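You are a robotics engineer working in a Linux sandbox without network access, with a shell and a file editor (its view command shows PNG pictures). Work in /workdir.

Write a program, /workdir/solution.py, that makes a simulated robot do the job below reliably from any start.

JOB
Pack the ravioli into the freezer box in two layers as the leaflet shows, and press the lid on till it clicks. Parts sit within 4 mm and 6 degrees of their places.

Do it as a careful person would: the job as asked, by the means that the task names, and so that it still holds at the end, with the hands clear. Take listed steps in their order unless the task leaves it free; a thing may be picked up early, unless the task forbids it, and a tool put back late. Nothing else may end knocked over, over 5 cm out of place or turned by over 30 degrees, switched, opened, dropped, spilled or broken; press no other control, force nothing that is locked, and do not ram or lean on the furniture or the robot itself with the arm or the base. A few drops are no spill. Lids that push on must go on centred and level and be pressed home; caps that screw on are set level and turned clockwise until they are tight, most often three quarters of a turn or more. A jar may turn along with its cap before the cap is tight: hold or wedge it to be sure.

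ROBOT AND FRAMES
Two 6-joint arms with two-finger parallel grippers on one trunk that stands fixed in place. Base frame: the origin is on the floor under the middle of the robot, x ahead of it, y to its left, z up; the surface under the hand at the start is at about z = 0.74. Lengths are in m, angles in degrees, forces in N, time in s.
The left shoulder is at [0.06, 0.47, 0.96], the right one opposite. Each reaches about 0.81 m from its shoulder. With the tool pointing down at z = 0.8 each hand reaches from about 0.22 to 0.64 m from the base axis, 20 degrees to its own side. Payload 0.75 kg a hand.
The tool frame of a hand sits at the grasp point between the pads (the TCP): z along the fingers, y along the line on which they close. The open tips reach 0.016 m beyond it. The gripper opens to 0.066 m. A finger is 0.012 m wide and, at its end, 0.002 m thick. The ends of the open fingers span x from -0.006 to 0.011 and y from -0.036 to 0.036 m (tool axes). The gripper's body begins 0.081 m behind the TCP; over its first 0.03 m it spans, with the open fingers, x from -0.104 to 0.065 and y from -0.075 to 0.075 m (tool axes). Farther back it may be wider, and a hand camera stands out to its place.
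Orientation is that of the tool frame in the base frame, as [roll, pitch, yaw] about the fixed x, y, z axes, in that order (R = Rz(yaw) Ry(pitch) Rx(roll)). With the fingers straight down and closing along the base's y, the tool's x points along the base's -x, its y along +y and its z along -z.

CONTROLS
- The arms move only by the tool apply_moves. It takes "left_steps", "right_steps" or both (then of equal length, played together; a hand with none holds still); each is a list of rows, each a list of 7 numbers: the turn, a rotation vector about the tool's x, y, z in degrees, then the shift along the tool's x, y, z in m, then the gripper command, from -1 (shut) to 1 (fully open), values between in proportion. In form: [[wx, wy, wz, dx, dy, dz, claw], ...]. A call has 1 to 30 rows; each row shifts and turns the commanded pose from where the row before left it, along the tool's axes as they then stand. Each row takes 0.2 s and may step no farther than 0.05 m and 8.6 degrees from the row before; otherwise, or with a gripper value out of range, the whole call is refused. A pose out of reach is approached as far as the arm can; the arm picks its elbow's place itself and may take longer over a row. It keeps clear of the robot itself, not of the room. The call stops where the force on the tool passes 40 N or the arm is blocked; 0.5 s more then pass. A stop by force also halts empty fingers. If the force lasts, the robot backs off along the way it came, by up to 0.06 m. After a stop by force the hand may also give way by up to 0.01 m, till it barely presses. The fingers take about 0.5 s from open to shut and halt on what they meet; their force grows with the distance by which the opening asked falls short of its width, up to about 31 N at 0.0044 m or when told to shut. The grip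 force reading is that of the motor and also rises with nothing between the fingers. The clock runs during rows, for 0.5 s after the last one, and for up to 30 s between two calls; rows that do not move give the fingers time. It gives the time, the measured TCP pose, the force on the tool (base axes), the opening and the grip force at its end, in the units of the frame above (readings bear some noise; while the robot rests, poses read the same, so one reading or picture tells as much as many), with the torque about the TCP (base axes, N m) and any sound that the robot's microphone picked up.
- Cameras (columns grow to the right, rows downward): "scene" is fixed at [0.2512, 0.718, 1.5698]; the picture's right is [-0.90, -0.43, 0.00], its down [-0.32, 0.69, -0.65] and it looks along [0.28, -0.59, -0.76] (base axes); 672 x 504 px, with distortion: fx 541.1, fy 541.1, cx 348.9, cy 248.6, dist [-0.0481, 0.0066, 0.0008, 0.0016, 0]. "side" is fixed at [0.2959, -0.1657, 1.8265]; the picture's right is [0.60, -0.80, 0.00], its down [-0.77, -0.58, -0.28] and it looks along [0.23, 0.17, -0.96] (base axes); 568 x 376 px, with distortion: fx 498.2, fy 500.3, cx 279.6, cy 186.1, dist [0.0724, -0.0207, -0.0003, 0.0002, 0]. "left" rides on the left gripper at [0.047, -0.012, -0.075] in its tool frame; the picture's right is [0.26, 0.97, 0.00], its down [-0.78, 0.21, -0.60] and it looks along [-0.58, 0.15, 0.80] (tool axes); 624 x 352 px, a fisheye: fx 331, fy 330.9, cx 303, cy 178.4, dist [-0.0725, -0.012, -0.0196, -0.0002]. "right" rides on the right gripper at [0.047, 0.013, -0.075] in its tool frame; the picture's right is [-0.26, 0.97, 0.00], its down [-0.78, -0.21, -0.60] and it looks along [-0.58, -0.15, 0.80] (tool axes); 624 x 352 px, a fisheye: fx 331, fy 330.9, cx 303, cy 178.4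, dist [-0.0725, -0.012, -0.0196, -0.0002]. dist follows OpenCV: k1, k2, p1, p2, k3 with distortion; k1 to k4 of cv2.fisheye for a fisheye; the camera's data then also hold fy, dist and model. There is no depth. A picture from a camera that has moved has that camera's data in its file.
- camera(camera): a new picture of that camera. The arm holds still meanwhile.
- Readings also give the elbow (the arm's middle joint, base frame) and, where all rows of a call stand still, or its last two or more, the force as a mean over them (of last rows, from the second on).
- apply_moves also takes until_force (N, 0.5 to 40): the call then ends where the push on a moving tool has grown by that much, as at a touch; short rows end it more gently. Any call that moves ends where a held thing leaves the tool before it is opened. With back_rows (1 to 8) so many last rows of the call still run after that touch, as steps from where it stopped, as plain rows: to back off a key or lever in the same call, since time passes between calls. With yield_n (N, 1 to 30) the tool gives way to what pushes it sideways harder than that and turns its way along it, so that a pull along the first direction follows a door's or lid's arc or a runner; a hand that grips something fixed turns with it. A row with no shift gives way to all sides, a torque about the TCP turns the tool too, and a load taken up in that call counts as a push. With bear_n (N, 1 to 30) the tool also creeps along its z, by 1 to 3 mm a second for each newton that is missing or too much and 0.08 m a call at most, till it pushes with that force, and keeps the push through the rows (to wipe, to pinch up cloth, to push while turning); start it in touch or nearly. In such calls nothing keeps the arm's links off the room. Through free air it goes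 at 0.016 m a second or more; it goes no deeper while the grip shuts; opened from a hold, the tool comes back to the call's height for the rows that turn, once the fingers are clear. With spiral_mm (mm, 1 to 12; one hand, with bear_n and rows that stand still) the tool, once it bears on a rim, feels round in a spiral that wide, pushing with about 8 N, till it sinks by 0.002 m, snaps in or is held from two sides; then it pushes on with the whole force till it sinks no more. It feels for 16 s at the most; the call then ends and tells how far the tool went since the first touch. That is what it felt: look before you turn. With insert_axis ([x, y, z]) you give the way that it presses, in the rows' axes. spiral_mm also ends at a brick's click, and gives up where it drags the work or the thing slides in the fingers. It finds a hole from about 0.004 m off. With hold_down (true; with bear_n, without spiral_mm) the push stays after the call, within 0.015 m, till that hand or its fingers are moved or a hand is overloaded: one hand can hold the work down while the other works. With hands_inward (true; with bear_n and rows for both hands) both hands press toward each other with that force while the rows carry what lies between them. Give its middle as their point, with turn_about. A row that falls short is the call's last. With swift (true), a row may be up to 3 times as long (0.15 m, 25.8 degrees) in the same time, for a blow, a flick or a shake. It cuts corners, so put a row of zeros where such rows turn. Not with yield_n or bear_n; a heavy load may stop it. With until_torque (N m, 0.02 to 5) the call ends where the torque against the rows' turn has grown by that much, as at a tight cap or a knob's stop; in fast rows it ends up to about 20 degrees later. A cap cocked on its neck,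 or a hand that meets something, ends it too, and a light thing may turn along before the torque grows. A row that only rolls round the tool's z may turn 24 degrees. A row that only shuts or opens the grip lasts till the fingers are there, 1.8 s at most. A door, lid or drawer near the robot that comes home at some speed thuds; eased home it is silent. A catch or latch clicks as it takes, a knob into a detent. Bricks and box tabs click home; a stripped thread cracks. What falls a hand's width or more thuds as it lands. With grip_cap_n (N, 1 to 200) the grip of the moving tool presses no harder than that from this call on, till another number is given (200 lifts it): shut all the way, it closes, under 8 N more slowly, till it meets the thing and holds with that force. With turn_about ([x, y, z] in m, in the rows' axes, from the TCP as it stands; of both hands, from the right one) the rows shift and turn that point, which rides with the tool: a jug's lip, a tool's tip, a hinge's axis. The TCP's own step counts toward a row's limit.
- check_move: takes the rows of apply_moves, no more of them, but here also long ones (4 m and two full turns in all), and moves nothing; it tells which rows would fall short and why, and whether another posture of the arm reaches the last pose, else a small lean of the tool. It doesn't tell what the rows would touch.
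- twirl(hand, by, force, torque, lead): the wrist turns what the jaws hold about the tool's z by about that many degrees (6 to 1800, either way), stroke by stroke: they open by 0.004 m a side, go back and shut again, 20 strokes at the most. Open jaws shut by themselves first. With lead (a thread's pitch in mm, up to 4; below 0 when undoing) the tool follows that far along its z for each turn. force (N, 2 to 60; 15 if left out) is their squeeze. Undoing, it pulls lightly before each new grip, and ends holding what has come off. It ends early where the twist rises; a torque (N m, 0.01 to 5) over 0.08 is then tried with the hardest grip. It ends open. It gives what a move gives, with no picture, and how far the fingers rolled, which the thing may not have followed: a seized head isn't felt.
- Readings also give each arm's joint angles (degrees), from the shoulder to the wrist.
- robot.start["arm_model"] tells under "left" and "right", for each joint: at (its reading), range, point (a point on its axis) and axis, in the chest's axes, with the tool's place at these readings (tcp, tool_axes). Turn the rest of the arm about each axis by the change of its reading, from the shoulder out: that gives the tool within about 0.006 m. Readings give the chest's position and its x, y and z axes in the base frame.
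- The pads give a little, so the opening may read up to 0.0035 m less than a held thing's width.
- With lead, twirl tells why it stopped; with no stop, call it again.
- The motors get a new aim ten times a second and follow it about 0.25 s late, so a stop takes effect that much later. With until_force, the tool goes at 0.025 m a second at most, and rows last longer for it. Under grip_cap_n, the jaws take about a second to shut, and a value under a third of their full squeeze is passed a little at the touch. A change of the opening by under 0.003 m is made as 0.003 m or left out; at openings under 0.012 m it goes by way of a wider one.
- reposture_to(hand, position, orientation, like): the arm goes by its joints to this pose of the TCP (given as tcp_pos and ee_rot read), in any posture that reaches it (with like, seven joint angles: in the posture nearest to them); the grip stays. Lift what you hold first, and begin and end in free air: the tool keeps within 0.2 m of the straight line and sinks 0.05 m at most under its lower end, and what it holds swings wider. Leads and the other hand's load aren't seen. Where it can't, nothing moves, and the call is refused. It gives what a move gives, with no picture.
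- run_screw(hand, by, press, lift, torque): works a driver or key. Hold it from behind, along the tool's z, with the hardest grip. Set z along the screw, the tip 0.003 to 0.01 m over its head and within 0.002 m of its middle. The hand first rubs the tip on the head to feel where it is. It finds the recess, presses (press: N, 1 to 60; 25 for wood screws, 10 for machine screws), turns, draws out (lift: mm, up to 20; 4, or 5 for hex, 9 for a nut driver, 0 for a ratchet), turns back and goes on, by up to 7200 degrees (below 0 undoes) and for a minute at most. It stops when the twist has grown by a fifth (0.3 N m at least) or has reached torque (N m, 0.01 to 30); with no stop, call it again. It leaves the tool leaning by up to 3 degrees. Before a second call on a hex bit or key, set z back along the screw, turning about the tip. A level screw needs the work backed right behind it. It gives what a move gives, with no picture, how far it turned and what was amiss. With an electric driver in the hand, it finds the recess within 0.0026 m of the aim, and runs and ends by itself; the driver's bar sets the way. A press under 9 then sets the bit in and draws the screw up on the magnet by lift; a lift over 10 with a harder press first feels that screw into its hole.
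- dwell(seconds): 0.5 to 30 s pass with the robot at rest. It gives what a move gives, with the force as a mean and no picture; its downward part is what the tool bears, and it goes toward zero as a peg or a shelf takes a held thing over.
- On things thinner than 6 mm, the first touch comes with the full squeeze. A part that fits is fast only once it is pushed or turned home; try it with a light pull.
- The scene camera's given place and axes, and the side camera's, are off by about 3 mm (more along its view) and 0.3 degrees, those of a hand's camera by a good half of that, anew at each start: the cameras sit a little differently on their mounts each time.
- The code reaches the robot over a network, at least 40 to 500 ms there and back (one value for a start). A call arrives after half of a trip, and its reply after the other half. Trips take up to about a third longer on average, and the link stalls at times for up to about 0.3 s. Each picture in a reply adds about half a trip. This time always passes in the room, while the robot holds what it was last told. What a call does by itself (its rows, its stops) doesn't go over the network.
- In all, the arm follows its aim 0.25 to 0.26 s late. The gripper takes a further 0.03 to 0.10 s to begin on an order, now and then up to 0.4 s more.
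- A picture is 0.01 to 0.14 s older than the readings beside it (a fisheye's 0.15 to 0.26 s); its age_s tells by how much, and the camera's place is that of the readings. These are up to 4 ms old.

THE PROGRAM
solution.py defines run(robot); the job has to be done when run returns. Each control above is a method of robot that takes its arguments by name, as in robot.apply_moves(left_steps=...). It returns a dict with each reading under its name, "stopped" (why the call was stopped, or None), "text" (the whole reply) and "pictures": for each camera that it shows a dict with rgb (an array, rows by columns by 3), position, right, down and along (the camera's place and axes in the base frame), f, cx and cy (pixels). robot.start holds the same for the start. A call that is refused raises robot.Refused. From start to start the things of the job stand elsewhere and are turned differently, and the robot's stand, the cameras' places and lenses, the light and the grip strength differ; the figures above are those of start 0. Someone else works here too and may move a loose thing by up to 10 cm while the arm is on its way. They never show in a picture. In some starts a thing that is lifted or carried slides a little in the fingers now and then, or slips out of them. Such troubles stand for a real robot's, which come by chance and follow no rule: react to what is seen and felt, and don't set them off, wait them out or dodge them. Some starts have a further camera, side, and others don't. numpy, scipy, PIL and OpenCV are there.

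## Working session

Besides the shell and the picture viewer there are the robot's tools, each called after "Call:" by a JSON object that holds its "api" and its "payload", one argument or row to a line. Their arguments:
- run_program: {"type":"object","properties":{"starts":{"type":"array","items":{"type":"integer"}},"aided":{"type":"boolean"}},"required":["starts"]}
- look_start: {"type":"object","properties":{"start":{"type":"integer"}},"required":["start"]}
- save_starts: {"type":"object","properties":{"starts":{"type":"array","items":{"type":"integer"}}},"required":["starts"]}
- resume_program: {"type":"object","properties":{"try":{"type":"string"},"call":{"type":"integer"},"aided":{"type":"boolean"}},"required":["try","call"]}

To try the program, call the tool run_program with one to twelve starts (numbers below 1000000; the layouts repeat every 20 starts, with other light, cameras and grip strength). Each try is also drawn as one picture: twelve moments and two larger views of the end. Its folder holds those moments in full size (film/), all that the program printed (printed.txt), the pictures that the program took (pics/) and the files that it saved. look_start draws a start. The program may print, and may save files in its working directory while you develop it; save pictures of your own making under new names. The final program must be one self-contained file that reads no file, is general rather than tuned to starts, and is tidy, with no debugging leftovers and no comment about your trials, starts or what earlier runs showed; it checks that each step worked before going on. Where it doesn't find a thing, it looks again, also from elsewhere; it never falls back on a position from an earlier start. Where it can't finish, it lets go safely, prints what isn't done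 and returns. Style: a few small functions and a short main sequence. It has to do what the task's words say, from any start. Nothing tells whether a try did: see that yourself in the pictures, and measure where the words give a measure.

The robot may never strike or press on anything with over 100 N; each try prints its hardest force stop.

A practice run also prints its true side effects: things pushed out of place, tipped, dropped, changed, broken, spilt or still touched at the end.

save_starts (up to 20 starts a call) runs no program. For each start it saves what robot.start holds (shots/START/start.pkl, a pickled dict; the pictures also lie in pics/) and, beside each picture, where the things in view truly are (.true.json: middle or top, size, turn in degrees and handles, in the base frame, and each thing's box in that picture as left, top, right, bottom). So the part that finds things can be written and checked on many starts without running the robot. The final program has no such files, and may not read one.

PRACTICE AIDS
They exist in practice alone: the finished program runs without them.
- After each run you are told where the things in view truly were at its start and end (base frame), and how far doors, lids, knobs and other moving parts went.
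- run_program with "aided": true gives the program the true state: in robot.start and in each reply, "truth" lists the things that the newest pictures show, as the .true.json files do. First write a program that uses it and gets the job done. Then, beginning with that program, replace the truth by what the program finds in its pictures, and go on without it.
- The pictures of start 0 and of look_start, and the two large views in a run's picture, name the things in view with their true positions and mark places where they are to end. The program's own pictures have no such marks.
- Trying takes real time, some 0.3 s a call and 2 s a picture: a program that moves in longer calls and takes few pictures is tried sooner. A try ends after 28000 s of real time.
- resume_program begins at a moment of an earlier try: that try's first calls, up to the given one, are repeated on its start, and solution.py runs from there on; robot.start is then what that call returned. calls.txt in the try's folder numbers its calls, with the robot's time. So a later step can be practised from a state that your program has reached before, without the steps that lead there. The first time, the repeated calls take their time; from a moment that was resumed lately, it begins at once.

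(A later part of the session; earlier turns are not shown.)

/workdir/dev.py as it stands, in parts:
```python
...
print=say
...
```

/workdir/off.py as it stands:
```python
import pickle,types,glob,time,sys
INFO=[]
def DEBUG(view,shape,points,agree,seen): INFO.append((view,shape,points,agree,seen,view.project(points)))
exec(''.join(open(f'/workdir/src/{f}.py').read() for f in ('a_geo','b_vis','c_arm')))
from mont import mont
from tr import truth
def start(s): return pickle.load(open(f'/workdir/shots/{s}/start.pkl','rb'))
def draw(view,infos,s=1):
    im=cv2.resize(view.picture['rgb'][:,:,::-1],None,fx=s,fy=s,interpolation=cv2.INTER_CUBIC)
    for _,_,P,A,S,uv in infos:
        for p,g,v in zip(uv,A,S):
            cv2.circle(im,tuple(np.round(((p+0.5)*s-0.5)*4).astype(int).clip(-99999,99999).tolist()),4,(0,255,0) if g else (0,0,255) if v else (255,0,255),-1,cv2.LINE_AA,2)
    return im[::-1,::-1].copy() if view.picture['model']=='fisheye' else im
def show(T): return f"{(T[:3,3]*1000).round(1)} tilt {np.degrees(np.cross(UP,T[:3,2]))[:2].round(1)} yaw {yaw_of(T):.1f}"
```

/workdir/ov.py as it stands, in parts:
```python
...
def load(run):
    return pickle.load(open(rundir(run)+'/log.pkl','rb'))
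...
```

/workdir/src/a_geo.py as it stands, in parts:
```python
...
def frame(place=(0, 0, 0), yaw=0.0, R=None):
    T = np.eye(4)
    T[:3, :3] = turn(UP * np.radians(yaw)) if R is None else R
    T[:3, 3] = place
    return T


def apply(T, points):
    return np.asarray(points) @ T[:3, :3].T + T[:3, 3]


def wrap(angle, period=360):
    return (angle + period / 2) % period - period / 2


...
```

Call:
{"api": "run_program", "payload": {
  "starts": [120,121,122,123,124,125,126,127,128,129,130,131],
  "aided": true
}}

```text
start 120: the program ran to its end; ended at 1295 s after 720 calls; force stops 0; side effects: none; picture: runs/018_start120/film.png
truly, at the start (base frame, m): freezer box middle [0.575, 0.0, 0.779], turned -90.0 degrees; long divider middle [0.4, 0.0, 0.763], turned -90.0 degrees; short divider middle [0.445, 0.078, 0.763], turned -90.0 degrees; short divider middle [0.445, -0.078, 0.763], turned -90.0 degrees; box shelf middle [0.447, -0.26, 0.765], turned -88.0 degrees; orange raviolo middle [0.489, 0.452, 0.757], turned -160.0 degrees; orange raviolo middle [0.544, 0.244, 0.761], turned 120.0 degrees; orange raviolo middle [0.735, 0.334, 0.749], turned -34.0 degrees; orange raviolo middle [0.629, 0.168, 0.761], turned -177.0 degrees; orange raviolo middle [0.524, 0.355, 0.761], turned -66.0 degrees; orange raviolo middle [0.605, 0.321, 0.761], turned 90.0 degrees; green raviolo middle [0.382, 0.254, 0.761], turned 86.0 degrees; pink raviolo middle [0.516, 0.16, 0.761], turned -31.0 degrees; green raviolo middle [0.65, 0.248, 0.761], turned -51.0 degrees; green raviolo middle [0.388, 0.178, 0.761], turned -20.0 degrees; pink raviolo middle [0.378, 0.366, 0.761], turned 53.0 degrees
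truly, at the end (base frame, m): freezer box middle [0.598, -0.3, 0.779], turned -90.0 degrees; long divider middle [0.597, -0.299, 0.767], turned -90.0 degrees; short divider middle [0.597, -0.269, 0.767], turned 180.0 degrees; short divider middle [0.597, -0.331, 0.767], turned 180.0 degrees; box shelf middle [0.597, -0.301, 0.791], turned -90.0 degrees; orange raviolo middle [0.629, -0.301, 0.765], turned -145.0 degrees; orange raviolo middle [0.629, -0.237, 0.765], turned 131.0 degrees; orange raviolo middle [0.564, -0.298, 0.765], turned -44.0 degrees; orange raviolo middle [0.564, -0.237, 0.765], turned -168.0 degrees; orange raviolo middle [0.565, -0.362, 0.765], turned 0.0 degrees; orange raviolo middle [0.63, -0.36, 0.765], turned -9.0 degrees; green raviolo middle [0.629, -0.24, 0.79], turned 63.0 degrees; pink raviolo middle [0.628, -0.3, 0.79], turned -58.0 degrees; green raviolo middle [0.629, -0.36, 0.79], turned -129.0 degrees; green raviolo middle [0.566, -0.24, 0.79], turned -38.0 degrees; pink raviolo middle [0.566, -0.301, 0.79], turned 69.0 degrees
[208]    !! call 208 stopped: stopped in row 5 (left hand): the held thing left the tool; the commanded pose is now the measured one
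[208] the left arm met something
[209] the orange raviolo slipped out of the fingers
[451] the green raviolo is off its place
[715]    !! call 715 heard: snap
[719] The box is packed and its lid has clicked.
[720] END clock 1295.2

start 121: the program ran to its end; ended at 1248 s after 728 calls; force stops 0; side effects: none; picture: runs/018_start121/film.png
truly, at the start (base frame, m): freezer box middle [0.526, -0.02, 0.779], turned 21.0 degrees; long divider middle [0.345, 0.003, 0.763], turned -90.0 degrees; short divider middle [0.39, 0.081, 0.763], turned -90.0 degrees; short divider middle [0.389, -0.075, 0.763], turned -90.0 degrees; box shelf middle [0.391, -0.257, 0.765], turned -88.0 degrees; orange raviolo middle [0.511, 0.399, 0.761], turned -1.0 degrees; orange raviolo middle [0.359, 0.395, 0.761], turned -35.0 degrees; orange raviolo middle [0.676, 0.429, 0.749], turned -26.0 degrees; orange raviolo middle [0.58, 0.17, 0.761], turned 118.0 degrees; orange raviolo middle [0.398, 0.263, 0.761], turned 140.0 degrees; orange raviolo middle [0.578, 0.367, 0.761], turned 5.0 degrees; green raviolo middle [0.295, 0.254, 0.756], turned 89.0 degrees; pink raviolo middle [0.47, 0.176, 0.761], turned 28.0 degrees; green raviolo middle [0.596, 0.25, 0.761], turned -51.0 degrees; green raviolo middle [0.331, 0.148, 0.761], turned 110.0 degrees; pink raviolo middle [0.505, 0.274, 0.761], turned -133.0 degrees
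truly, at the end (base frame, m): freezer box middle [0.556, -0.29, 0.779], turned 89.0 degrees; long divider middle [0.556, -0.29, 0.767], turned -91.0 degrees; short divider middle [0.556, -0.259, 0.767], turned 179.0 degrees; short divider middle [0.556, -0.32, 0.767], turned 179.0 degrees; box shelf middle [0.556, -0.289, 0.791], turned -91.0 degrees; orange raviolo middle [0.588, -0.353, 0.765], turned -13.0 degrees; orange raviolo middle [0.524, -0.225, 0.765], turned -61.0 degrees; orange raviolo middle [0.587, -0.29, 0.765], turned -99.0 degrees; orange raviolo middle [0.588, -0.226, 0.765], turned 112.0 degrees; orange raviolo middle [0.523, -0.289, 0.765], turned 144.0 degrees; orange raviolo middle [0.524, -0.353, 0.765], turned 26.0 degrees; green raviolo middle [0.526, -0.227, 0.79], turned 49.0 degrees; pink raviolo middle [0.524, -0.29, 0.79], turned 45.0 degrees; green raviolo middle [0.587, -0.352, 0.79], turned -131.0 degrees; green raviolo middle [0.589, -0.228, 0.79], turned 108.0 degrees; pink raviolo middle [0.587, -0.291, 0.79], turned 172.0 degrees
[10]    !! call 10 stopped: stopped in row 5 (right hand): the held thing left the tool; the commanded pose is now the measured one
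[10] the lid slipped out of the fingers
[38]    !! call 38 stopped: stopped in row 6 (right hand): the held thing left the tool; the commanded pose is now the measured one
[38] the box slipped out of the fingers
[456] the green raviolo is off its place
[723]    !! call 723 heard: snap
[727] The box is packed and its lid has clicked.
[728] END clock 1248.3

start 122: the program ran to its end; ended at 1515 s after 797 calls; force stops 0; side effects: none; picture: runs/018_start122/film.png
truly, at the start (base frame, m): freezer box middle [0.438, -0.049, 0.779], turned 87.0 degrees; long divider middle [0.293, -0.041, 0.763], turned -90.0 degrees; short divider middle [0.338, 0.037, 0.763], turned -90.0 degrees; short divider middle [0.337, -0.119, 0.763], turned -90.0 degrees; box shelf middle [0.338, -0.301, 0.765], turned -88.0 degrees; orange raviolo middle [0.284, 0.29, 0.761], turned -53.0 degrees; orange raviolo middle [0.396, 0.219, 0.761], turned -78.0 degrees; orange raviolo middle [0.498, 0.381, 0.761], turned -103.0 degrees; orange raviolo middle [0.543, 0.128, 0.761], turned -29.0 degrees; orange raviolo middle [0.469, 0.282, 0.761], turned -66.0 degrees; orange raviolo middle [0.543, 0.278, 0.761], turned -29.0 degrees; green raviolo middle [0.388, 0.289, 0.761], turned 13.0 degrees; pink raviolo middle [0.299, 0.147, 0.761], turned 87.0 degrees; green raviolo middle [0.544, 0.206, 0.761], turned -51.0 degrees; green raviolo middle [0.469, 0.153, 0.761], turned 94.0 degrees; pink raviolo middle [0.343, 0.409, 0.757], turned -31.0 degrees
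truly, at the end (base frame, m): freezer box middle [0.497, -0.331, 0.779], turned 88.0 degrees; long divider middle [0.496, -0.331, 0.767], turned -92.0 degrees; short divider middle [0.497, -0.3, 0.767], turned 179.0 degrees; short divider middle [0.496, -0.362, 0.767], turned 179.0 degrees; box shelf middle [0.497, -0.331, 0.791], turned -91.0 degrees; orange raviolo middle [0.466, -0.267, 0.765], turned -116.0 degrees; orange raviolo middle [0.463, -0.331, 0.765], turned -108.0 degrees; orange raviolo middle [0.528, -0.269, 0.765], turned -32.0 degrees; orange raviolo middle [0.528, -0.395, 0.765], turned -100.0 degrees; orange raviolo middle [0.462, -0.394, 0.765], turned -49.0 degrees; green raviolo middle [0.526, -0.394, 0.79], turned -33.0 degrees; pink raviolo middle [0.527, -0.334, 0.79], turned 23.0 degrees; green raviolo middle [0.464, -0.393, 0.79], turned -88.0 degrees; green raviolo middle [0.466, -0.269, 0.79], turned 57.0 degrees; pink raviolo middle [0.467, -0.33, 0.79], turned -27.0 degrees; green raviolo middle [0.529, -0.27, 0.79], turned -62.0 degrees
[263]    !! call 263 stopped: stopped in row 7 (left hand): the held thing left the tool; the commanded pose is now the measured one
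[263]    !! call 263 heard: thud
[263] the orange raviolo slipped out of the fingers
[310] the orange raviolo is off its place
[492] the green raviolo is off its place
[516] the green raviolo is off its place
[635] a move was refused: row 2 steps farther than a row can; nothing moved
[659]    !! call 659 stopped: stopped in row 26 (left hand): the held thing left the tool; the commanded pose is now the measured one
[659] the left arm met something
[660] the pink raviolo slipped out of the fingers
[791]    !! call 791 heard: snap
[795] The box is packed and its lid has clicked.
[796] END clock 1514.2

start 123: the program ran to its end; ended at 965 s after 448 calls; force stops 0; side effects: none; picture: runs/018_start123/film.png
truly, at the start (base frame, m): freezer box middle [0.526, -0.173, 0.779], turned 63.0 degrees; long divider middle [0.35, -0.15, 0.763], turned -90.0 degrees; short divider middle [0.395, -0.072, 0.763], turned -90.0 degrees; short divider middle [0.395, -0.228, 0.763], turned -90.0 degrees; box shelf middle [0.397, -0.41, 0.765], turned -88.0 degrees; orange raviolo middle [0.364, 0.3, 0.757], turned 172.0 degrees; orange raviolo middle [0.303, -0.03, 0.757], turned 105.0 degrees; orange raviolo middle [0.527, 0.274, 0.761], turned -10.0 degrees; orange raviolo middle [0.559, 0.018, 0.761], turned 84.0 degrees; orange raviolo middle [0.445, 0.304, 0.756], turned -118.0 degrees; orange raviolo middle [0.66, 0.214, 0.749], turned -173.0 degrees; green raviolo middle [0.319, 0.188, 0.761], turned 17.0 degrees; pink raviolo middle [0.446, 0.019, 0.761], turned -26.0 degrees; green raviolo middle [0.616, 0.086, 0.761], turned -109.0 degrees; green raviolo middle [0.348, 0.057, 0.761], turned -13.0 degrees; pink raviolo middle [0.447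, 0.184, 0.761], turned -178.0 degrees
truly, at the end (base frame, m): freezer box middle [0.511, -0.431, 0.779], turned 93.0 degrees; long divider middle [0.512, -0.432, 0.767], turned -87.0 degrees; short divider middle [0.51, -0.4, 0.767], turned -177.0 degrees; short divider middle [0.513, -0.463, 0.767], turned -177.0 degrees; box shelf middle [0.382, -0.411, 0.765], turned -87.0 degrees; orange raviolo middle [0.364, 0.301, 0.757], turned 171.0 degrees; orange raviolo middle [0.546, -0.492, 0.765], turned 56.0 degrees; orange raviolo middle [0.482, -0.496, 0.765], turned 91.0 degrees; orange raviolo middle [0.48, -0.435, 0.765], turned 77.0 degrees; orange raviolo middle [0.538, -0.366, 0.765], turned -56.0 degrees; orange raviolo middle [0.543, -0.43, 0.765], turned 139.0 degrees; green raviolo middle [0.319, 0.188, 0.761], turned 17.0 degrees; pink raviolo middle [0.446, 0.019, 0.761], turned -26.0 degrees; green raviolo middle [0.616, 0.086, 0.761], turned -109.0 degrees; green raviolo middle [0.348, 0.057, 0.761], turned -13.0 degrees; pink raviolo middle [0.447, 0.184, 0.761], turned -178.0 degrees
[271] the orange raviolo is off its place
[323] the orange raviolo is off its place
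[337] something holds the right hand up
[354] something holds the right hand up
[371] something holds the right hand up
[388] something holds the right hand up
[406] something holds the right hand up
[424] something holds the right hand up
[441] something holds the right hand up
[447] Not done: orange raviolo, orange raviolo, shelf, green raviolo, green raviolo, pink raviolo, pink raviolo, green raviolo, green raviolo, lid
[448] END clock 964.0

start 124: the program ran to its end; ended at 1226 s after 682 calls; force stops 0; side effects: none; picture: runs/018_start124/film.png
truly, at the start (base frame, m): freezer box middle [0.525, -0.05, 0.779], turned -90.0 degrees; long divider middle [0.35, -0.05, 0.763], turned -90.0 degrees; short divider middle [0.395, 0.028, 0.763], turned -90.0 degrees; short divider middle [0.395, -0.128, 0.763], turned -90.0 degrees; box shelf middle [0.355, -0.302, 0.765], turned -96.0 degrees; orange raviolo middle [0.366, 0.396, 0.758], turned -66.0 degrees; orange raviolo middle [0.352, 0.224, 0.761], turned -7.0 degrees; orange raviolo middle [0.536, 0.384, 0.761], turned 26.0 degrees; orange raviolo middle [0.6, 0.12, 0.761], turned -29.0 degrees; orange raviolo middle [0.369, 0.292, 0.761], turned 82.0 degrees; orange raviolo middle [0.627, 0.355, 0.761], turned 79.0 degrees; green raviolo middle [0.513, 0.267, 0.761], turned -178.0 degrees; pink raviolo middle [0.382, 0.149, 0.761], turned 136.0 degrees; green raviolo middle [0.6, 0.198, 0.761], turned -51.0 degrees; green raviolo middle [0.483, 0.105, 0.761], turned 59.0 degrees; pink raviolo middle [0.442, 0.264, 0.761], turned 60.0 degrees
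truly, at the end (base frame, m): freezer box middle [0.555, -0.334, 0.779], turned -91.0 degrees; long divider middle [0.555, -0.334, 0.767], turned -91.0 degrees; short divider middle [0.555, -0.303, 0.767], turned -1.0 degrees; box shelf middle [0.555, -0.335, 0.791], turned -91.0 degrees; orange raviolo middle [0.587, -0.272, 0.765], turned 0.0 degrees; orange raviolo middle [0.523, -0.273, 0.765], turned -60.0 degrees; orange raviolo middle [0.584, -0.336, 0.765], turned 54.0 degrees; orange raviolo middle [0.585, -0.397, 0.765], turned -93.0 degrees; orange raviolo middle [0.524, -0.335, 0.765], turned 49.0 degrees; orange raviolo middle [0.52, -0.397, 0.765], turned 37.0 degrees; green raviolo middle [0.585, -0.398, 0.79], turned 119.0 degrees; pink raviolo middle [0.382, 0.149, 0.761], turned 136.0 degrees; green raviolo middle [0.524, -0.398, 0.79], turned -48.0 degrees; green raviolo middle [0.483, 0.105, 0.761], turned 59.0 degrees; pink raviolo middle [0.59, -0.328, 0.79], turned 12.0 degrees; green raviolo middle [0.647, 0.426, 0.749], turned 54.0 degrees
[269] the orange raviolo is off its place
[479] the green raviolo is off its place
[544] the pink raviolo is off its place
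[559] something holds the right hand up
[579] the pink raviolo was not gripped
[597] something holds the right hand up
[617] the pink raviolo was not gripped
[635] something holds the right hand up
[655] the pink raviolo was not gripped
[675] the pink raviolo was not gripped
[681] Not done: pink raviolo, pink raviolo, green raviolo, green raviolo, lid
[682] END clock 1226.1

start 125: the program ran to its end; ended at 451 s after 285 calls; force stops 0; side effects: none; picture: runs/018_start125/film.png
truly, at the start (base frame, m): freezer box middle [0.459, -0.087, 0.779], turned 78.0 degrees; long divider middle [0.3, -0.05, 0.763], turned -90.0 degrees; short divider middle [0.345, 0.028, 0.763], turned -90.0 degrees; short divider middle [0.345, -0.128, 0.763], turned -90.0 degrees; box shelf middle [0.347, -0.31, 0.765], turned -88.0 degrees; orange raviolo middle [0.283, 0.308, 0.761], turned 160.0 degrees; orange raviolo middle [0.392, 0.311, 0.761], turned 13.0 degrees; orange raviolo middle [0.56, 0.423, 0.749], turned 121.0 degrees; orange raviolo middle [0.557, 0.093, 0.761], turned 72.0 degrees; orange raviolo middle [0.474, 0.274, 0.761], turned -66.0 degrees; orange raviolo middle [0.632, 0.221, 0.749], turned 7.0 degrees; green raviolo middle [0.315, 0.22, 0.761], turned -135.0 degrees; pink raviolo middle [0.396, 0.119, 0.761], turned -26.0 degrees; green raviolo middle [0.55, 0.198, 0.761], turned -51.0 degrees; green raviolo middle [0.285, 0.104, 0.761], turned -23.0 degrees; pink raviolo middle [0.462, 0.385, 0.761], turned 143.0 degrees
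truly, at the end (base frame, m): freezer box middle [0.489, -0.347, 0.779], turned 88.0 degrees; long divider middle [0.489, -0.347, 0.767], turned -92.0 degrees; short divider middle [0.49, -0.315, 0.767], turned 178.0 degrees; short divider middle [0.488, -0.378, 0.767], turned 178.0 degrees; box shelf middle [0.347, -0.31, 0.765], turned -88.0 degrees; orange raviolo middle [0.283, 0.308, 0.761], turned 160.0 degrees; orange raviolo middle [0.453, -0.408, 0.765], turned -32.0 degrees; orange raviolo middle [0.56, 0.423, 0.749], turned 121.0 degrees; orange raviolo middle [0.557, 0.093, 0.761], turned 72.0 degrees; orange raviolo middle [0.518, -0.411, 0.765], turned -118.0 degrees; orange raviolo middle [0.721, 0.229, 0.749], turned 5.0 degrees; green raviolo middle [0.315, 0.22, 0.761], turned -134.0 degrees; pink raviolo middle [0.396, 0.119, 0.761], turned -26.0 degrees; green raviolo middle [0.55, 0.198, 0.761], turned -51.0 degrees; green raviolo middle [0.285, 0.104, 0.761], turned -23.0 degrees; pink raviolo middle [0.462, 0.385, 0.761], turned 143.0 degrees
[201] the orange raviolo is not where it was
[212] the orange raviolo is out of reach
[223] the orange raviolo is out of reach
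[234] the orange raviolo is out of reach
[245] the orange raviolo is out of reach
[256] the orange raviolo is out of reach
[267] the orange raviolo is out of reach
[278] the orange raviolo is out of reach
[284] Not done: orange raviolo, orange raviolo, orange raviolo, orange raviolo, shelf, green raviolo, green raviolo, pink raviolo, pink raviolo, green raviolo, green raviolo, lid
[285] END clock 450.5

start 126: the program ran to its end; ended at 1170 s after 689 calls; force stops 0; side effects: none; picture: runs/018_start126/film.png
truly, at the start (base frame, m): freezer box middle [0.462, -0.011, 0.779], turned -135.0 degrees; long divider middle [0.288, 0.01, 0.763], turned -90.0 degrees; short divider middle [0.334, 0.088, 0.763], turned -90.0 degrees; short divider middle [0.333, -0.068, 0.763], turned -90.0 degrees; box shelf middle [0.334, -0.25, 0.765], turned -88.0 degrees; orange raviolo middle [0.387, 0.333, 0.761], turned 0.0 degrees; orange raviolo middle [0.462, 0.252, 0.761], turned 101.0 degrees; orange raviolo middle [0.623, 0.442, 0.749], turned 101.0 degrees; orange raviolo middle [0.552, 0.15, 0.761], turned -76.0 degrees; orange raviolo middle [0.428, 0.409, 0.761], turned -54.0 degrees; orange raviolo middle [0.633, 0.336, 0.749], turned 65.0 degrees; green raviolo middle [0.303, 0.411, 0.761], turned 163.0 degrees; pink raviolo middle [0.278, 0.146, 0.761], turned 107.0 degrees; green raviolo middle [0.54, 0.256, 0.761], turned -51.0 degrees; green raviolo middle [0.463, 0.18, 0.761], turned -18.0 degrees; pink raviolo middle [0.316, 0.222, 0.761], turned -83.0 degrees
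truly, at the end (base frame, m): freezer box middle [0.494, -0.274, 0.779], turned -89.0 degrees; long divider middle [0.493, -0.274, 0.767], turned -89.0 degrees; short divider middle [0.492, -0.243, 0.767], turned -179.0 degrees; short divider middle [0.493, -0.305, 0.767], turned -179.0 degrees; box shelf middle [0.493, -0.274, 0.791], turned -90.0 degrees; orange raviolo middle [0.524, -0.335, 0.765], turned -44.0 degrees; orange raviolo middle [0.524, -0.212, 0.765], turned 117.0 degrees; orange raviolo middle [0.526, -0.274, 0.765], turned 55.0 degrees; orange raviolo middle [0.459, -0.213, 0.765], turned -137.0 degrees; orange raviolo middle [0.462, -0.275, 0.765], turned 31.0 degrees; green raviolo middle [0.463, -0.337, 0.79], turned -176.0 degrees; pink raviolo middle [0.461, -0.275, 0.79], turned 48.0 degrees; green raviolo middle [0.523, -0.335, 0.79], turned -113.0 degrees; green raviolo middle [0.523, -0.212, 0.79], turned 9.0 degrees; pink raviolo middle [0.523, -0.275, 0.79], turned -111.0 degrees; green raviolo middle [0.461, -0.213, 0.79], turned -33.0 degrees
[148] the orange raviolo is off its place
[242] the orange raviolo is not where it was
[446] a move was refused: row 1 steps farther than a row can; nothing moved
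[683]    !! call 683 heard: snap
[687] The box is packed and its lid has clicked.
[688] END clock 1170.2

start 127: the program ran to its end; ended at 1247 s after 660 calls; force stops 0; side effects: none; picture: runs/018_start127/film.png
truly, at the start (base frame, m): freezer box middle [0.47, -0.093, 0.779], turned -90.0 degrees; long divider middle [0.295, -0.095, 0.763], turned -90.0 degrees; short divider middle [0.34, -0.016, 0.763], turned -90.0 degrees; short divider middle [0.341, -0.172, 0.763], turned -90.0 degrees; box shelf middle [0.344, -0.354, 0.765], turned -88.0 degrees; orange raviolo middle [0.412, 0.226, 0.761], turned 102.0 degrees; orange raviolo middle [0.39, 0.151, 0.761], turned -50.0 degrees; orange raviolo middle [0.621, 0.297, 0.749], turned -77.0 degrees; orange raviolo middle [0.56, 0.068, 0.761], turned 75.0 degrees; orange raviolo middle [0.317, 0.311, 0.761], turned 6.0 degrees; orange raviolo middle [0.642, 0.188, 0.749], turned -74.0 degrees; green raviolo middle [0.466, 0.151, 0.761], turned -9.0 degrees; pink raviolo middle [0.39, 0.074, 0.761], turned -26.0 degrees; green raviolo middle [0.543, 0.155, 0.761], turned -50.0 degrees; green raviolo middle [0.467, 0.078, 0.761], turned -17.0 degrees; pink raviolo middle [0.34, 0.23, 0.761], turned -117.0 degrees
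truly, at the end (base frame, m): freezer box middle [0.499, -0.388, 0.779], turned -89.0 degrees; long divider middle [0.499, -0.388, 0.767], turned -89.0 degrees; short divider middle [0.498, -0.357, 0.767], turned -179.0 degrees; short divider middle [0.5, -0.419, 0.767], turned -179.0 degrees; box shelf middle [0.498, -0.389, 0.791], turned -89.0 degrees; orange raviolo middle [0.533, -0.45, 0.765], turned 85.0 degrees; orange raviolo middle [0.53, -0.325, 0.765], turned -18.0 degrees; orange raviolo middle [0.467, -0.388, 0.765], turned -112.0 degrees; orange raviolo middle [0.47, -0.451, 0.765], turned 68.0 degrees; orange raviolo middle [0.467, -0.327, 0.765], turned 0.0 degrees; orange raviolo middle [0.531, -0.388, 0.765], turned -118.0 degrees; green raviolo middle [0.53, -0.45, 0.79], turned -15.0 degrees; pink raviolo middle [0.468, -0.389, 0.79], turned -2.0 degrees; green raviolo middle [0.528, -0.326, 0.79], turned -26.0 degrees; green raviolo middle [0.467, -0.328, 0.79], turned -42.0 degrees; pink raviolo middle [0.529, -0.388, 0.79], turned -127.0 degrees
[503] the pink raviolo is off its place
[655]    !! call 655 heard: snap
[659] The box is packed and its lid has clicked.
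[660] END clock 1246.8

start 128: the program ran to its end; ended at 1221 s after 707 calls; force stops 0; side effects: none; picture: runs/018_start128/film.png
truly, at the start (base frame, m): freezer box middle [0.475, -0.081, 0.779], turned 22.0 degrees; long divider middle [0.3, -0.05, 0.763], turned -90.0 degrees; short divider middle [0.345, 0.028, 0.763], turned -90.0 degrees; short divider middle [0.345, -0.128, 0.763], turned -90.0 degrees; box shelf middle [0.347, -0.31, 0.765], turned -88.0 degrees; orange raviolo middle [0.4, 0.215, 0.761], turned -53.0 degrees; orange raviolo middle [0.303, 0.198, 0.761], turned -109.0 degrees; orange raviolo middle [0.49, 0.447, 0.749], turned 1.0 degrees; orange raviolo middle [0.301, 0.124, 0.761], turned 100.0 degrees; orange raviolo middle [0.28, 0.273, 0.761], turned -166.0 degrees; orange raviolo middle [0.513, 0.317, 0.761], turned -132.0 degrees; green raviolo middle [0.473, 0.195, 0.761], turned -9.0 degrees; pink raviolo middle [0.396, 0.119, 0.761], turned -26.0 degrees; green raviolo middle [0.615, 0.204, 0.749], turned 18.0 degrees; green raviolo middle [0.473, 0.121, 0.761], turned -17.0 degrees; pink raviolo middle [0.39, 0.385, 0.761], turned 59.0 degrees
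truly, at the end (base frame, m): freezer box middle [0.502, -0.351, 0.779], turned 89.0 degrees; long divider middle [0.501, -0.351, 0.767], turned -91.0 degrees; short divider middle [0.502, -0.32, 0.767], turned 179.0 degrees; short divider middle [0.501, -0.382, 0.767], turned 179.0 degrees; box shelf middle [0.5, -0.352, 0.791], turned -91.0 degrees; orange raviolo middle [0.469, -0.353, 0.765], turned -19.0 degrees; orange raviolo middle [0.534, -0.29, 0.765], turned -112.0 degrees; orange raviolo middle [0.468, -0.414, 0.765], turned 24.0 degrees; orange raviolo middle [0.533, -0.414, 0.765], turned 39.0 degrees; orange raviolo middle [0.47, -0.289, 0.765], turned 125.0 degrees; orange raviolo middle [0.532, -0.352, 0.765], turned 169.0 degrees; green raviolo middle [0.469, -0.413, 0.79], turned 58.0 degrees; pink raviolo middle [0.47, -0.351, 0.79], turned 16.0 degrees; green raviolo middle [0.529, -0.413, 0.79], turned -78.0 degrees; green raviolo middle [0.47, -0.29, 0.79], turned -15.0 degrees; pink raviolo middle [0.533, -0.353, 0.79], turned 70.0 degrees
[133] the orange raviolo is not where it was
[441] the green raviolo is off its place
[612] the green raviolo is off its place
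[702]    !! call 702 heard: snap
[706] The box is packed and its lid has clicked.
[707] END clock 1221.3

start 129: the program ran to its end; ended at 464 s after 240 calls; force stops 0; side effects: none; picture: runs/018_start129/film.png
truly, at the start (base frame, m): freezer box middle [0.525, 0.0, 0.779], turned -90.0 degrees; long divider middle [0.35, 0.0, 0.763], turned -90.0 degrees; short divider middle [0.395, 0.078, 0.763], turned -90.0 degrees; short divider middle [0.395, -0.078, 0.763], turned -90.0 degrees; box shelf middle [0.397, -0.26, 0.765], turned -88.0 degrees; orange raviolo middle [0.451, 0.395, 0.761], turned 85.0 degrees; orange raviolo middle [0.306, 0.146, 0.757], turned -97.0 degrees; orange raviolo middle [0.585, 0.473, 0.749], turned -13.0 degrees; orange raviolo middle [0.599, 0.145, 0.761], turned 9.0 degrees; orange raviolo middle [0.435, 0.26, 0.761], turned 143.0 degrees; orange raviolo middle [0.681, 0.263, 0.749], turned 153.0 degrees; green raviolo middle [0.356, 0.219, 0.761], turned 150.0 degrees; pink raviolo middle [0.446, 0.169, 0.761], turned -26.0 degrees; green raviolo middle [0.6, 0.248, 0.761], turned -51.0 degrees; green raviolo middle [0.523, 0.171, 0.761], turned -17.0 degrees; pink raviolo middle [0.341, 0.357, 0.761], turned -117.0 degrees
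truly, at the end (base frame, m): freezer box middle [0.536, -0.292, 0.779], turned -83.0 degrees; long divider middle [0.537, -0.292, 0.767], turned -83.0 degrees; short divider middle [0.395, 0.077, 0.763], turned -90.0 degrees; short divider middle [0.541, -0.322, 0.767], turned -173.0 degrees; box shelf middle [0.392, -0.261, 0.765], turned -86.0 degrees; orange raviolo middle [0.451, 0.395, 0.761], turned 85.0 degrees; orange raviolo middle [0.305, 0.146, 0.757], turned -98.0 degrees; orange raviolo middle [0.585, 0.473, 0.749], turned -13.0 degrees; orange raviolo middle [0.599, 0.145, 0.761], turned 9.0 degrees; orange raviolo middle [0.435, 0.26, 0.761], turned 143.0 degrees; orange raviolo middle [0.681, 0.263, 0.749], turned 153.0 degrees; green raviolo middle [0.356, 0.219, 0.761], turned 150.0 degrees; pink raviolo middle [0.446, 0.169, 0.761], turned -26.0 degrees; green raviolo middle [0.6, 0.248, 0.761], turned -51.0 degrees; green raviolo middle [0.523, 0.171, 0.761], turned -17.0 degrees; pink raviolo middle [0.341, 0.357, 0.761], turned -117.0 degrees
[104] the short divider does not go down
[125] the short divider does not go down
[143] the short divider does not go down
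[161] the short divider does not go down
[177] the short divider does not go down
[192] the short divider does not go down
[209] the short divider does not go down
[228] the short divider does not go down
[239] Not done: short divider, orange raviolo, orange raviolo, orange raviolo, orange raviolo, orange raviolo, orange raviolo, shelf, green raviolo, green raviolo, pink raviolo, pink raviolo, green raviolo, green raviolo, lid
[240] END clock 463.3

start 130: the program ran to its end; ended at 1312 s after 720 calls; force stops 0; side effects: none; picture: runs/018_start130/film.png
truly, at the start (base frame, m): freezer box middle [0.544, 0.045, 0.779], turned -94.0 degrees; long divider middle [0.391, 0.063, 0.763], turned -91.0 degrees; short divider middle [0.436, 0.141, 0.763], turned -91.0 degrees; short divider middle [0.435, -0.015, 0.763], turned -91.0 degrees; box shelf middle [0.435, -0.197, 0.765], turned -89.0 degrees; orange raviolo middle [0.371, 0.363, 0.761], turned -103.0 degrees; orange raviolo middle [0.387, 0.434, 0.761], turned -162.0 degrees; orange raviolo middle [0.581, 0.419, 0.761], turned -4.0 degrees; orange raviolo middle [0.642, 0.231, 0.761], turned -30.0 degrees; orange raviolo middle [0.446, 0.289, 0.761], turned -25.0 degrees; orange raviolo middle [0.734, 0.502, 0.749], turned 45.0 degrees; green raviolo middle [0.563, 0.347, 0.761], turned -93.0 degrees; pink raviolo middle [0.379, 0.208, 0.761], turned -77.0 degrees; green raviolo middle [0.643, 0.308, 0.761], turned -51.0 degrees; green raviolo middle [0.566, 0.232, 0.761], turned -18.0 degrees; pink raviolo middle [0.464, 0.487, 0.761], turned -115.0 degrees
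truly, at the end (base frame, m): freezer box middle [0.596, -0.24, 0.779], turned -91.0 degrees; long divider middle [0.595, -0.24, 0.767], turned -91.0 degrees; short divider middle [0.596, -0.209, 0.767], turned 180.0 degrees; short divider middle [0.595, -0.271, 0.767], turned 179.0 degrees; box shelf middle [0.596, -0.239, 0.791], turned -91.0 degrees; orange raviolo middle [0.564, -0.177, 0.765], turned -131.0 degrees; orange raviolo middle [0.627, -0.301, 0.765], turned -91.0 degrees; orange raviolo middle [0.562, -0.24, 0.765], turned -14.0 degrees; orange raviolo middle [0.626, -0.24, 0.765], turned -56.0 degrees; orange raviolo middle [0.563, -0.302, 0.765], turned 103.0 degrees; green raviolo middle [0.627, -0.3, 0.79], turned -179.0 degrees; pink raviolo middle [0.563, -0.239, 0.79], turned -78.0 degrees; green raviolo middle [0.563, -0.3, 0.79], turned 42.0 degrees; green raviolo middle [0.564, -0.177, 0.79], turned -14.0 degrees; pink raviolo middle [0.625, -0.239, 0.79], turned 92.0 degrees; green raviolo middle [0.627, -0.179, 0.79], turned -135.0 degrees
[228] the orange raviolo is not where it was
[361]    !! call 361 stopped: stopped in row 24 (left hand): the held thing left the tool; the commanded pose is now the measured one
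[361] the left arm met something
[362] the orange raviolo slipped out of the fingers
[671] the green raviolo is off its place
[715]    !! call 715 heard: snap
[719] The box is packed and its lid has clicked.
[720] END clock 1311.5

start 131: the program ran to its end; ended at 1382 s after 653 calls; force stops 0; side effects: none; picture: runs/018_start131/film.png
truly, at the start (base frame, m): freezer box middle [0.485, -0.028, 0.779], turned 178.0 degrees; long divider middle [0.3, -0.05, 0.763], turned -90.0 degrees; short divider middle [0.345, 0.028, 0.763], turned -90.0 degrees; short divider middle [0.345, -0.128, 0.763], turned -90.0 degrees; box shelf middle [0.347, -0.31, 0.765], turned -88.0 degrees; orange raviolo middle [0.271, 0.297, 0.761], turned 91.0 degrees; orange raviolo middle [0.467, 0.271, 0.761], turned 119.0 degrees; orange raviolo middle [0.479, 0.425, 0.749], turned -76.0 degrees; orange raviolo middle [0.55, 0.12, 0.761], turned -29.0 degrees; orange raviolo middle [0.318, 0.213, 0.761], turned -83.0 degrees; orange raviolo middle [0.63, 0.269, 0.749], turned 109.0 degrees; green raviolo middle [0.461, 0.164, 0.761], turned 86.0 degrees; pink raviolo middle [0.292, 0.113, 0.761], turned -4.0 degrees; green raviolo middle [0.55, 0.198, 0.761], turned -51.0 degrees; green raviolo middle [0.388, 0.158, 0.761], turned 12.0 degrees; pink raviolo middle [0.355, 0.379, 0.761], turned 163.0 degrees
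truly, at the end (base frame, m): freezer box middle [0.496, -0.332, 0.779], turned 91.0 degrees; long divider middle [0.496, -0.332, 0.767], turned -89.0 degrees; short divider middle [0.496, -0.363, 0.767], turned -179.0 degrees; box shelf middle [0.494, -0.333, 0.791], turned -89.0 degrees; orange raviolo middle [0.528, -0.394, 0.765], turned 46.0 degrees; orange raviolo middle [0.462, -0.271, 0.765], turned 64.0 degrees; orange raviolo middle [0.465, -0.335, 0.765], turned -37.0 degrees; orange raviolo middle [0.527, -0.332, 0.765], turned -67.0 degrees; orange raviolo middle [0.466, -0.394, 0.765], turned -78.0 degrees; orange raviolo middle [0.526, -0.269, 0.765], turned 116.0 degrees; green raviolo middle [0.527, -0.393, 0.79], turned 43.0 degrees; pink raviolo middle [0.464, -0.334, 0.79], turned -54.0 degrees; green raviolo middle [0.463, -0.273, 0.79], turned -105.0 degrees; green raviolo middle [0.465, -0.393, 0.79], turned -6.0 degrees; pink raviolo middle [0.526, -0.332, 0.79], turned -161.0 degrees; green raviolo middle [0.524, -0.271, 0.79], turned 65.0 degrees
[231] the orange raviolo is off its place
[648]    !! call 648 heard: snap
[652] The box is packed and its lid has clicked.
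[653] END clock 1381.0
```

```bash
cd /workdir && cat > fin.py <<'E'
"""fin.py RUNPREFIX: last known true offsets (mm) of the ravioli from their cells; box frame from box+dividers"""
from ov import *
def boxframe(T):
    B=[t for t in T or [] if t['name']=='freezer box']
    if not B: return None
    c=np.array(B[0]['centre']); P=[t for t in T if 'divider' in t['name'] and norm(np.array(t['centre'])[:2]-c[:2])<0.04 and t['centre'][2]<0.77]
    yaw=np.mean([wrap(t['yaw']-90+90*('short' in t['name']),180)+90 for t in P+B])
    return frame(c*(1,1,0),yaw)
def offs(T):
    b=boxframe(T); out={}
    if b is None: return out
    for t in T:
        p=apply(inv(b),t['centre'])*1000
        if 'raviol' in t['name'] and abs(p[0])<95 and abs(p[1])<65 and p[2]<800:
            up=p[2]>778; i=int(np.clip(round(p[0]/62),-1,1)); c=np.array([i*(61.3 if up else 62),np.sign(p[1])*(31.2 if up else 32)])
            out[(int(up),i,int(np.sign(p[1])))]=p[:2]-c
    return out
if __name__=='__main__':
  for d in sorted(glob.glob(f'runs/{sys.argv[1]}*')):
    L=load(d[5:]); last={}
    for e in L: last.update(offs(e['truth']))
    print(d[-3:],' '.join(f'{norm(last[k]):.1f}' for k in sorted(last)),'MAX',round(max([norm(v) for v in last.values()] or [0]),1))
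E
python3 fin.py 018; cat > seg.sh <<'E'
#!/bin/bash
# seg.sh RUN lo hi
f=$(ls -d /workdir/runs/*$1 | tail -1)/dev.txt
awk -v lo=$2 -v hi=$3 '{ if (match($0,/#[0-9]+/)) c=substr($0,RSTART+1,RLENGTH-1)+0; if (c>=lo && c<=hi) print }' $f | sed -E 's/\[(0\.[0-9]+|1\.0), [^]]*\] inn/[\1..] inn/; s/ E\[.*//; s/^ +//; s/ roll -?0\.[01] / /; s/ t\[ ?-?0\.[01]? +-?0\.[01]? ?\]//; s/ +/ /g' | grep -v "^hand#\|^INBOX" | cut -c1-${4:-150}
E
chmod +x seg.sh; ./seg.sh 018_start129 84 126
```

```text
120 2.0 1.0 1.4 2.8 1.4 2.2 1.3 1.2 1.3 1.3 1.5 MAX 2.8
121 1.2 1.9 1.1 1.1 2.8 2.7 0.9 0.5 1.0 1.5 1.2 MAX 2.8
122 1.3 2.3 1.2 2.2 2.7 1.3 1.1 1.6 2.5 1.2 1.4 MAX 2.7
123 0.8 1.4 0.7 2.5 2.2 MAX 2.5
124 1.0 2.5 3.3 1.8 1.2 1.9 2.2 3.5 7.6 MAX 7.6
125 1.2 1.9 MAX 1.9
126 3.1 2.1 0.6 0.4 1.1 2.0 3.3 1.5 2.7 1.9 1.1 MAX 3.3
127 1.1 2.0 0.6 0.6 0.5 1.2 1.8 1.3 0.5 1.1 0.8 MAX 2.0
128 0.5 1.8 2.0 2.7 1.2 1.2 3.1 1.5 1.5 1.0 2.1 MAX 3.1
129  MAX 0
130 1.4 0.5 2.0 2.0 3.1 1.0 1.8 1.3 2.6 1.9 2.1 MAX 3.1
131 1.2 1.1 1.1 2.6 1.0 1.0 1.3 1.2 1.3 1.7 1.9 MAX 2.6
spot#84 short divider [392.6 81. 752.1] y90.2 [0.89] inn[-0.8 0.3 0.1] TRUE [395 78 763] y-90 t0
mv#85 r to [392.7 63. 781.1] hd -89.8 lean -15.0 off [ 0.4 -0.1 1.4] r[-0. 0.1 0.1] F[0.6, 1.4, 1.4] st 0.73
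spot#86 short divider [392.7 81.4 752. ] y90.1 [0.47..] inn[ 0. 0.5 -0.1] TRUE [395 78 763] y-90 t0
mv#87 r to [392.8 63.4 763. ] hd -89.9 lean -15.0 off [ 0.6 -0.6 1.1] r[ 0.2 -0.1 0. ] F[0.3, 2.0, 1.0] st 0.72
grip#88 right 0.0000 {'grip_cap_n': 31} -> w 0.0022 F 32.7 at [393.9 60.2 759. ] hd -89.7 lean -14.6 roll -0.2
mv#89 r to [393.9 60.2 789. ] hd -89.7 lean -14.6 roll -0.2 off [0.5 1.7 0.5] r[ 0.1 -0.1 -0.1] F[0.4, 0.7, -2.5] st 0.74
mv#92 r to [ 589.9 -264.9 832.5] hd -180.9 lean -14.6 off [-3.9 0.7 -0.2] r[ 1.1 0.2 -0.1] F[0.4, 0.7, 1.6] st 0.82
spot#93 box [ 550.3 -295.1 751.7] y89.0 [0.46..] inn[-0.3 0. 0. ] TRUE [ 552 -298 779] y-91 t0
mv#94 r to [ 531.6 -255.2 822.6] hd -204.9 lean -14.7 off [-0.7 -0.8 3.2] r[0.2 0. 0. ] F[1.2, 0.6, 2.3] st 0.00
spot#95 box [ 550.4 -295.1 751.7] y88.9 [0.63..] inn[ 0.6 0.1 -0.1] TRUE [ 552 -298 779] y-91 t0
mv#96 r to [ 531.5 -255.2 817.7] hd -204.9 lean -14.8 off [-0.2 -0.8 0.1] r[ 0.2 0.2 -0.1] F[0.0, 0.4, 1.1] st 0.00
mv#97 r to [ 529.6 -263.8 794.7] hd -180.9 lean -14.9 off [ 1.4 1.5 -0.5] r[-0. -0.4 -0. ] F[3.6, 2.4, -2.0] st 0.72
spot#98 box [ 550.3 -295. 751.7] y89.0 [0.5..] inn[-0.1 0.2 0.4] TRUE [ 551 -298 779] y-91 t0
mv#99 r to [ 529.5 -263.7 788.8] hd -180.8 lean -14.9 off [-0.1 -2.1 0.5] r[ 0.2 -0. -0. ] F[0.3, 1.9, 1.1] st 0.72
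mv#100 r to [ 529.5 -263.7 788.8] hd -180.8 lean -14.9 off [ 0.2 -2.4 -0.3] r[ 0.1 0.2 -0.3] F[-2.6, -1.0, 0.8] st 0.72
mv#101 r to [ 529.5 -263.7 788.8] hd -180.8 lean -14.9 off [ 1.2 -0. 0.7] r[ 0. -0.1 -0.1] F[-3.5, -2.1, 1.9] st 0.72
mv#102 r to [ 529.5 -263.7 788.8] hd -180.8 lean -14.9 off [-1.7 -0.4 -2.1] r[-0. 0.2 0.1] F[2.7, 0.6, 0.8] st 0.72
mv#103 r to [ 529.5 -263.7 788.8] hd -180.8 lean -14.9 off [-0. -0.3 0. ] r[-0.2 -0. 0. ] F[-1.8, -1.2, -0.8] st 0.72
mv#104 r to [ 529.6 -263.7 762.8] hd -180.8 lean -14.9 off [2. 1.5 5.6] r[ 0.2 -0.5 0.3] F[-0.2, -1.6, 6.7] st 0.72
the short divider does not go down
mv#105 r to [ 531.6 -262.2 855. ] hd -180.5 lean -15.3 roll -0.2 off [-1.6 -0.1 -3.6] r[ 0.1 0.7 -0.1] F[0.4, -0.4, -2.8] st 0.73
mv#106 l to [419.7 346.1 959. ] hd -19.0 lean -0.0 off [ 3.2 -0.7 5.6] r[-0.4 -1.1 -0.4] F[3.7, -1.5, -0.4] st 0.00
mv#108 r to [ 483.1 -319. 905. ] hd 19.6 lean -0.0 off [-0.3 1.7 -1.7] r[ 0.1 -0.4 0.1] F[3.3, 1.9, -1.1] st 0.00
spot#109 box [ 548.5 -292.3 752. ] y89.6 [0.72..] inn[-1.9 3. -0.1] TRUE [ 549 -296 779] y-91 t0
mv#111 r to [ 587.3 -260.9 833.3] hd -180.2 lean -14.9 off [-0.9 -2.7 -1.8] r[-0.5 0.5 -0.1] F[-0.2, 0.1, 0.8] st 0.83
spot#112 box [ 548.6 -292.4 752. ] y89.5 [0.6..] inn[ 0.1 -0.2 0. ] TRUE [ 549 -296 779] y-91 t0
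mv#113 r to [ 529.6 -252.1 823.4] hd -204.2 lean -14.9 off [ 1. -1.1 2.1] r[ 0.3 -0.6 -0.2] F[0.3, 0.7, 1.7] st 0.00
spot#114 box [ 548.8 -292.6 751.9] y89.5 [0.63..] inn[-0.1 -0.3 -0.3] TRUE [ 549 -296 779] y-91 t0
mv#115 r to [ 529.6 -252.2 818.3] hd -204.0 lean -15.0 off [1.5 0.5 3.1] r[ 0.5 -0.4 -0.1] F[-4.4, -1.7, 0.5] st 0.00
mv#116 r to [ 529.6 -252.2 818.3] hd -204.0 lean -15.0 off [1.2 0.4 1.4] r[0.2 0. 0.2] F[-3.1, -1.8, 0.6] st 0.00
mv#117 r to [ 527.5 -260.9 795.3] hd -180.0 lean -15.0 off [-2.6 0.2 -2.2] r[-0.1 0.3 -0. ] F[5.2, 1.8, -2.5] st 0.74
spot#118 box [ 544.4 -293.6 751.9] y91.4 [0.43..] inn[-4.4 -1. 0. ] TRUE [ 545 -296 779] y-89 t0
mv#119 r to [ 522.1 -262.7 789.4] hd -178.1 lean -15.0 off [ 0.2 -1.4 1.3] r[ 0.1 -0.1 -0.2] F[5.4, 2.9, -1.9] st 0.80
mv#120 r to [ 522.1 -262.7 789.4] hd -178.1 lean -15.0 off [ 0.9 -1.7 0.8] r[-0.1 -0.2 0.3] F[-3.4, -1.9, 0.7] st 0.80
mv#121 r to [ 522.1 -262.7 789.4] hd -178.1 lean -15.0 off [0.7 1.1 0.3] r[-0.1 0. -0.3] F[-3.5, -1.9, 1.6] st 0.80
mv#122 r to [ 522.1 -262.7 789.4] hd -178.1 lean -15.0 off [ 0.3 1.4 -0.2] r[0.1 0.1 0.6] F[4.7, 3.4, -0.7] st 0.80
mv#123 r to [ 522.1 -262.7 789.4] hd -178.1 lean -15.0 off [-1. -0.6 -0.3] r[0.2 0.1 0.2] F[4.5, 1.6, -1.4] st 0.80
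mv#124 r to [ 522.1 -262.7 789.4] hd -178.1 lean -15.0 off [ 0.6 -2.1 1.1] r[-0.3 -0.2 -0.5] F[-3.6, -1.9, 0.1] st 0.80
!! call 125 stopped: stopped in row 8 (right hand): the force on the tool changed by as much as was asked; the commanded pose now lies on the row's li
mv#125 r to [ 522.1 -262.7 763.4] hd -178.1 lean -15.0 off [1. 0.3 5.3] r[ 0.1 -0.6 0. ] F[-0.4, 0.2, 4.4] st 0.80
the short divider does not go down
mv#126 r to [ 523.1 -262.4 855. ] hd -178.1 lean -15.6 off [2.4 3.2 6.5] r[ 0.6 -0.4 0.3] F[1.1, 0.9, -3.0] st 0.80
```

```bash
cd /workdir && python3 - <<'E'
import re,glob,numpy as np
rows=[]
for f in sorted(glob.glob('runs/01[78]_*/dev.txt')):
    L=open(f).read().split('\n'); 
    for i,l in enumerate(L):
        if l.startswith('== orange') : break
        m=re.search(r'grip#(\d+) right 0.01[34]\d \{\}',l)
        if m:
            mv=[x for x in L[i-3:i] if 'mv#' in x][-1]; a=re.search(r'to \[(.*?)\] hd (\S+) lean (\S+) .* off \[(.*?)\].*F\[(.*?)\]',mv)
            b=[x for x in L[:i] if 'spot#' in x and ' box ' in x][-1]; B=np.array(re.search(r'box +\[(.*?)\]',b)[1].split(),float); p=np.array(a[1].split(),float); hd=np.radians(float(a[2]))
            kind=[x for x in L[i:i+8] if 'divider' in x][0]
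            rows.append(('long' if 'long' in kind else 'short',round(float((p-B)[:2]@[np.cos(hd),np.sin(hd)])),round(float(a[3])),round((p-B)[2],1),round(float(a[2])),a[4].split()[2],a[5].split()[2],f[-11:-8]))
for r in sorted(rows): print(*r,end=' | ')
E
ls t*.py | tr '\n' ' '; grep -l -i finger t*.py
```

```text
long -6 -1 10.5 89 0.4 5.2 102 | long -2 0 12.6 89 1.5 4.8 129 | long -2 0 13.2 -269 1.5 6.0 104 | long -1 -5 18.5 -90 1.4 3.3 100 | long -1 0 12.6 -270 1.9 2.5 121 | long -1 0 12.7 -270 1.2 7.4 124 | long 0 -5 16.7 -90 1.5 3.9 120 | long 0 0 12.8 89 -0.4 1.6 106 | long 0 0 13.2 -270 0.3 6.6 105 | long 0 0 13.3 89 0.2 6.1 122 | long 0 0 13.8 -269 0.3 4.6 127 | long 0 0 13.8 89 1.2 1.7 125 | long 0 0 14.0 89 0.5 6.1 103 | long 0 0 14.9 90 1.9 4.6 109 | long 0 0 15.3 -270 0.1 3.3 126 | long 0 0 15.9 -269 1. 4.6 107 | long 0 10 11.8 89 1. 2.7 118 | long 0 25 15.0 90 0.7 3.0 110 | long 1 0 16.0 -270 1.2 9.7 128 | long 1 0 16.0 -270 1.9 8.6 101 | long 1 0 16.2 90 0.3 3.6 123 | long 1 25 16.1 89 0.5 3.9 130 | long 2 0 17.7 90 0.1 3.1 131 | short -18 -1 14.6 0 0.3 3.5 121 | short -18 0 9.5 -1 1.9 5.1 122 | short -18 0 13.8 0 1.6 2.4 128 | short -18 0 14.0 -1 0.9 6.4 128 | short -17 0 12.8 1 1.3 1.1 127 | short -17 0 15.9 -1 0.7 1.4 122 | short -17 5 11.1 -1 -0.1 3.6 130 | short -17 30 13.2 1 1.6 4.2 120 | short -16 0 13.2 0 0.4 6.9 131 | short -16 0 14.3 -1 0.4 4.6 103 | short -16 0 14.4 -1 -0.3 0.8 106 | short -16 0 14.6 0 0.3 2.1 124 | short -16 0 14.7 -1 0.7 1.8 103 | short -16 0 14.9 1 1.2 1.2 104 | short -16 20 11.6 0 0.8 4.2 121 | short -16 30 14.1 -1 2.3 8.0 100 | short -15 0 13.1 0 4. 5.8 123 | short -15 0 14.1 -1 3.1 9.7 125 | short -15 0 14.1 0 2. 1.4 101 | short -15 0 14.3 0 0.2 1.6 131 | short -15 0 14.4 -1 3.4 5.4 129 | short -15 0 15.0 -1 1.8 1.6 118 |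 short -15 0 15.7 0 2.9 4.5 120 | short -15 30 15.3 0 1.6 2.7 130 | short -14 0 14.8 -1 0.3 3.9 125 | short -14 0 15.5 0 0.4 3.4 100 | short -14 0 15.8 0 0.5 1.4 123 | short -14 0 15.8 1 -0.2 1.5 127 | short -14 0 17.0 0 1. 3.8 109 | short -14 15 17.0 -1 0.1 1.1 126 | short -14 20 11.7 -1 0.7 6.3 101 | short -13 30 16.4 -1 0.4 4.1 110 | short -12 0 17.2 0 2.1 4.9 126 | short -12 15 18.2 -2 -2.1 3.4 106 | short -8 6 20.7 -1 0.7 5.5 110 | short -8 31 23.4 -2 0.5 3.6 118 | short 16 -5 18.6 2 1.5 1.2 104 | short 16 -5 19.9 0 0.4 1.9 124 | t1.py t10.py t11.py t12.py t13.py t14.py t15.py t16.py t17.py t18.py t19.py t2.py t20.py t21.py t22.py t23.py t24.py t25.py t26.py t27.py t28.py t29.py t3.py t30.py t31.py t32.py t4.py t5.py t6.py t7.py t8.py t9.py tr.py t25.py
t7.py
```

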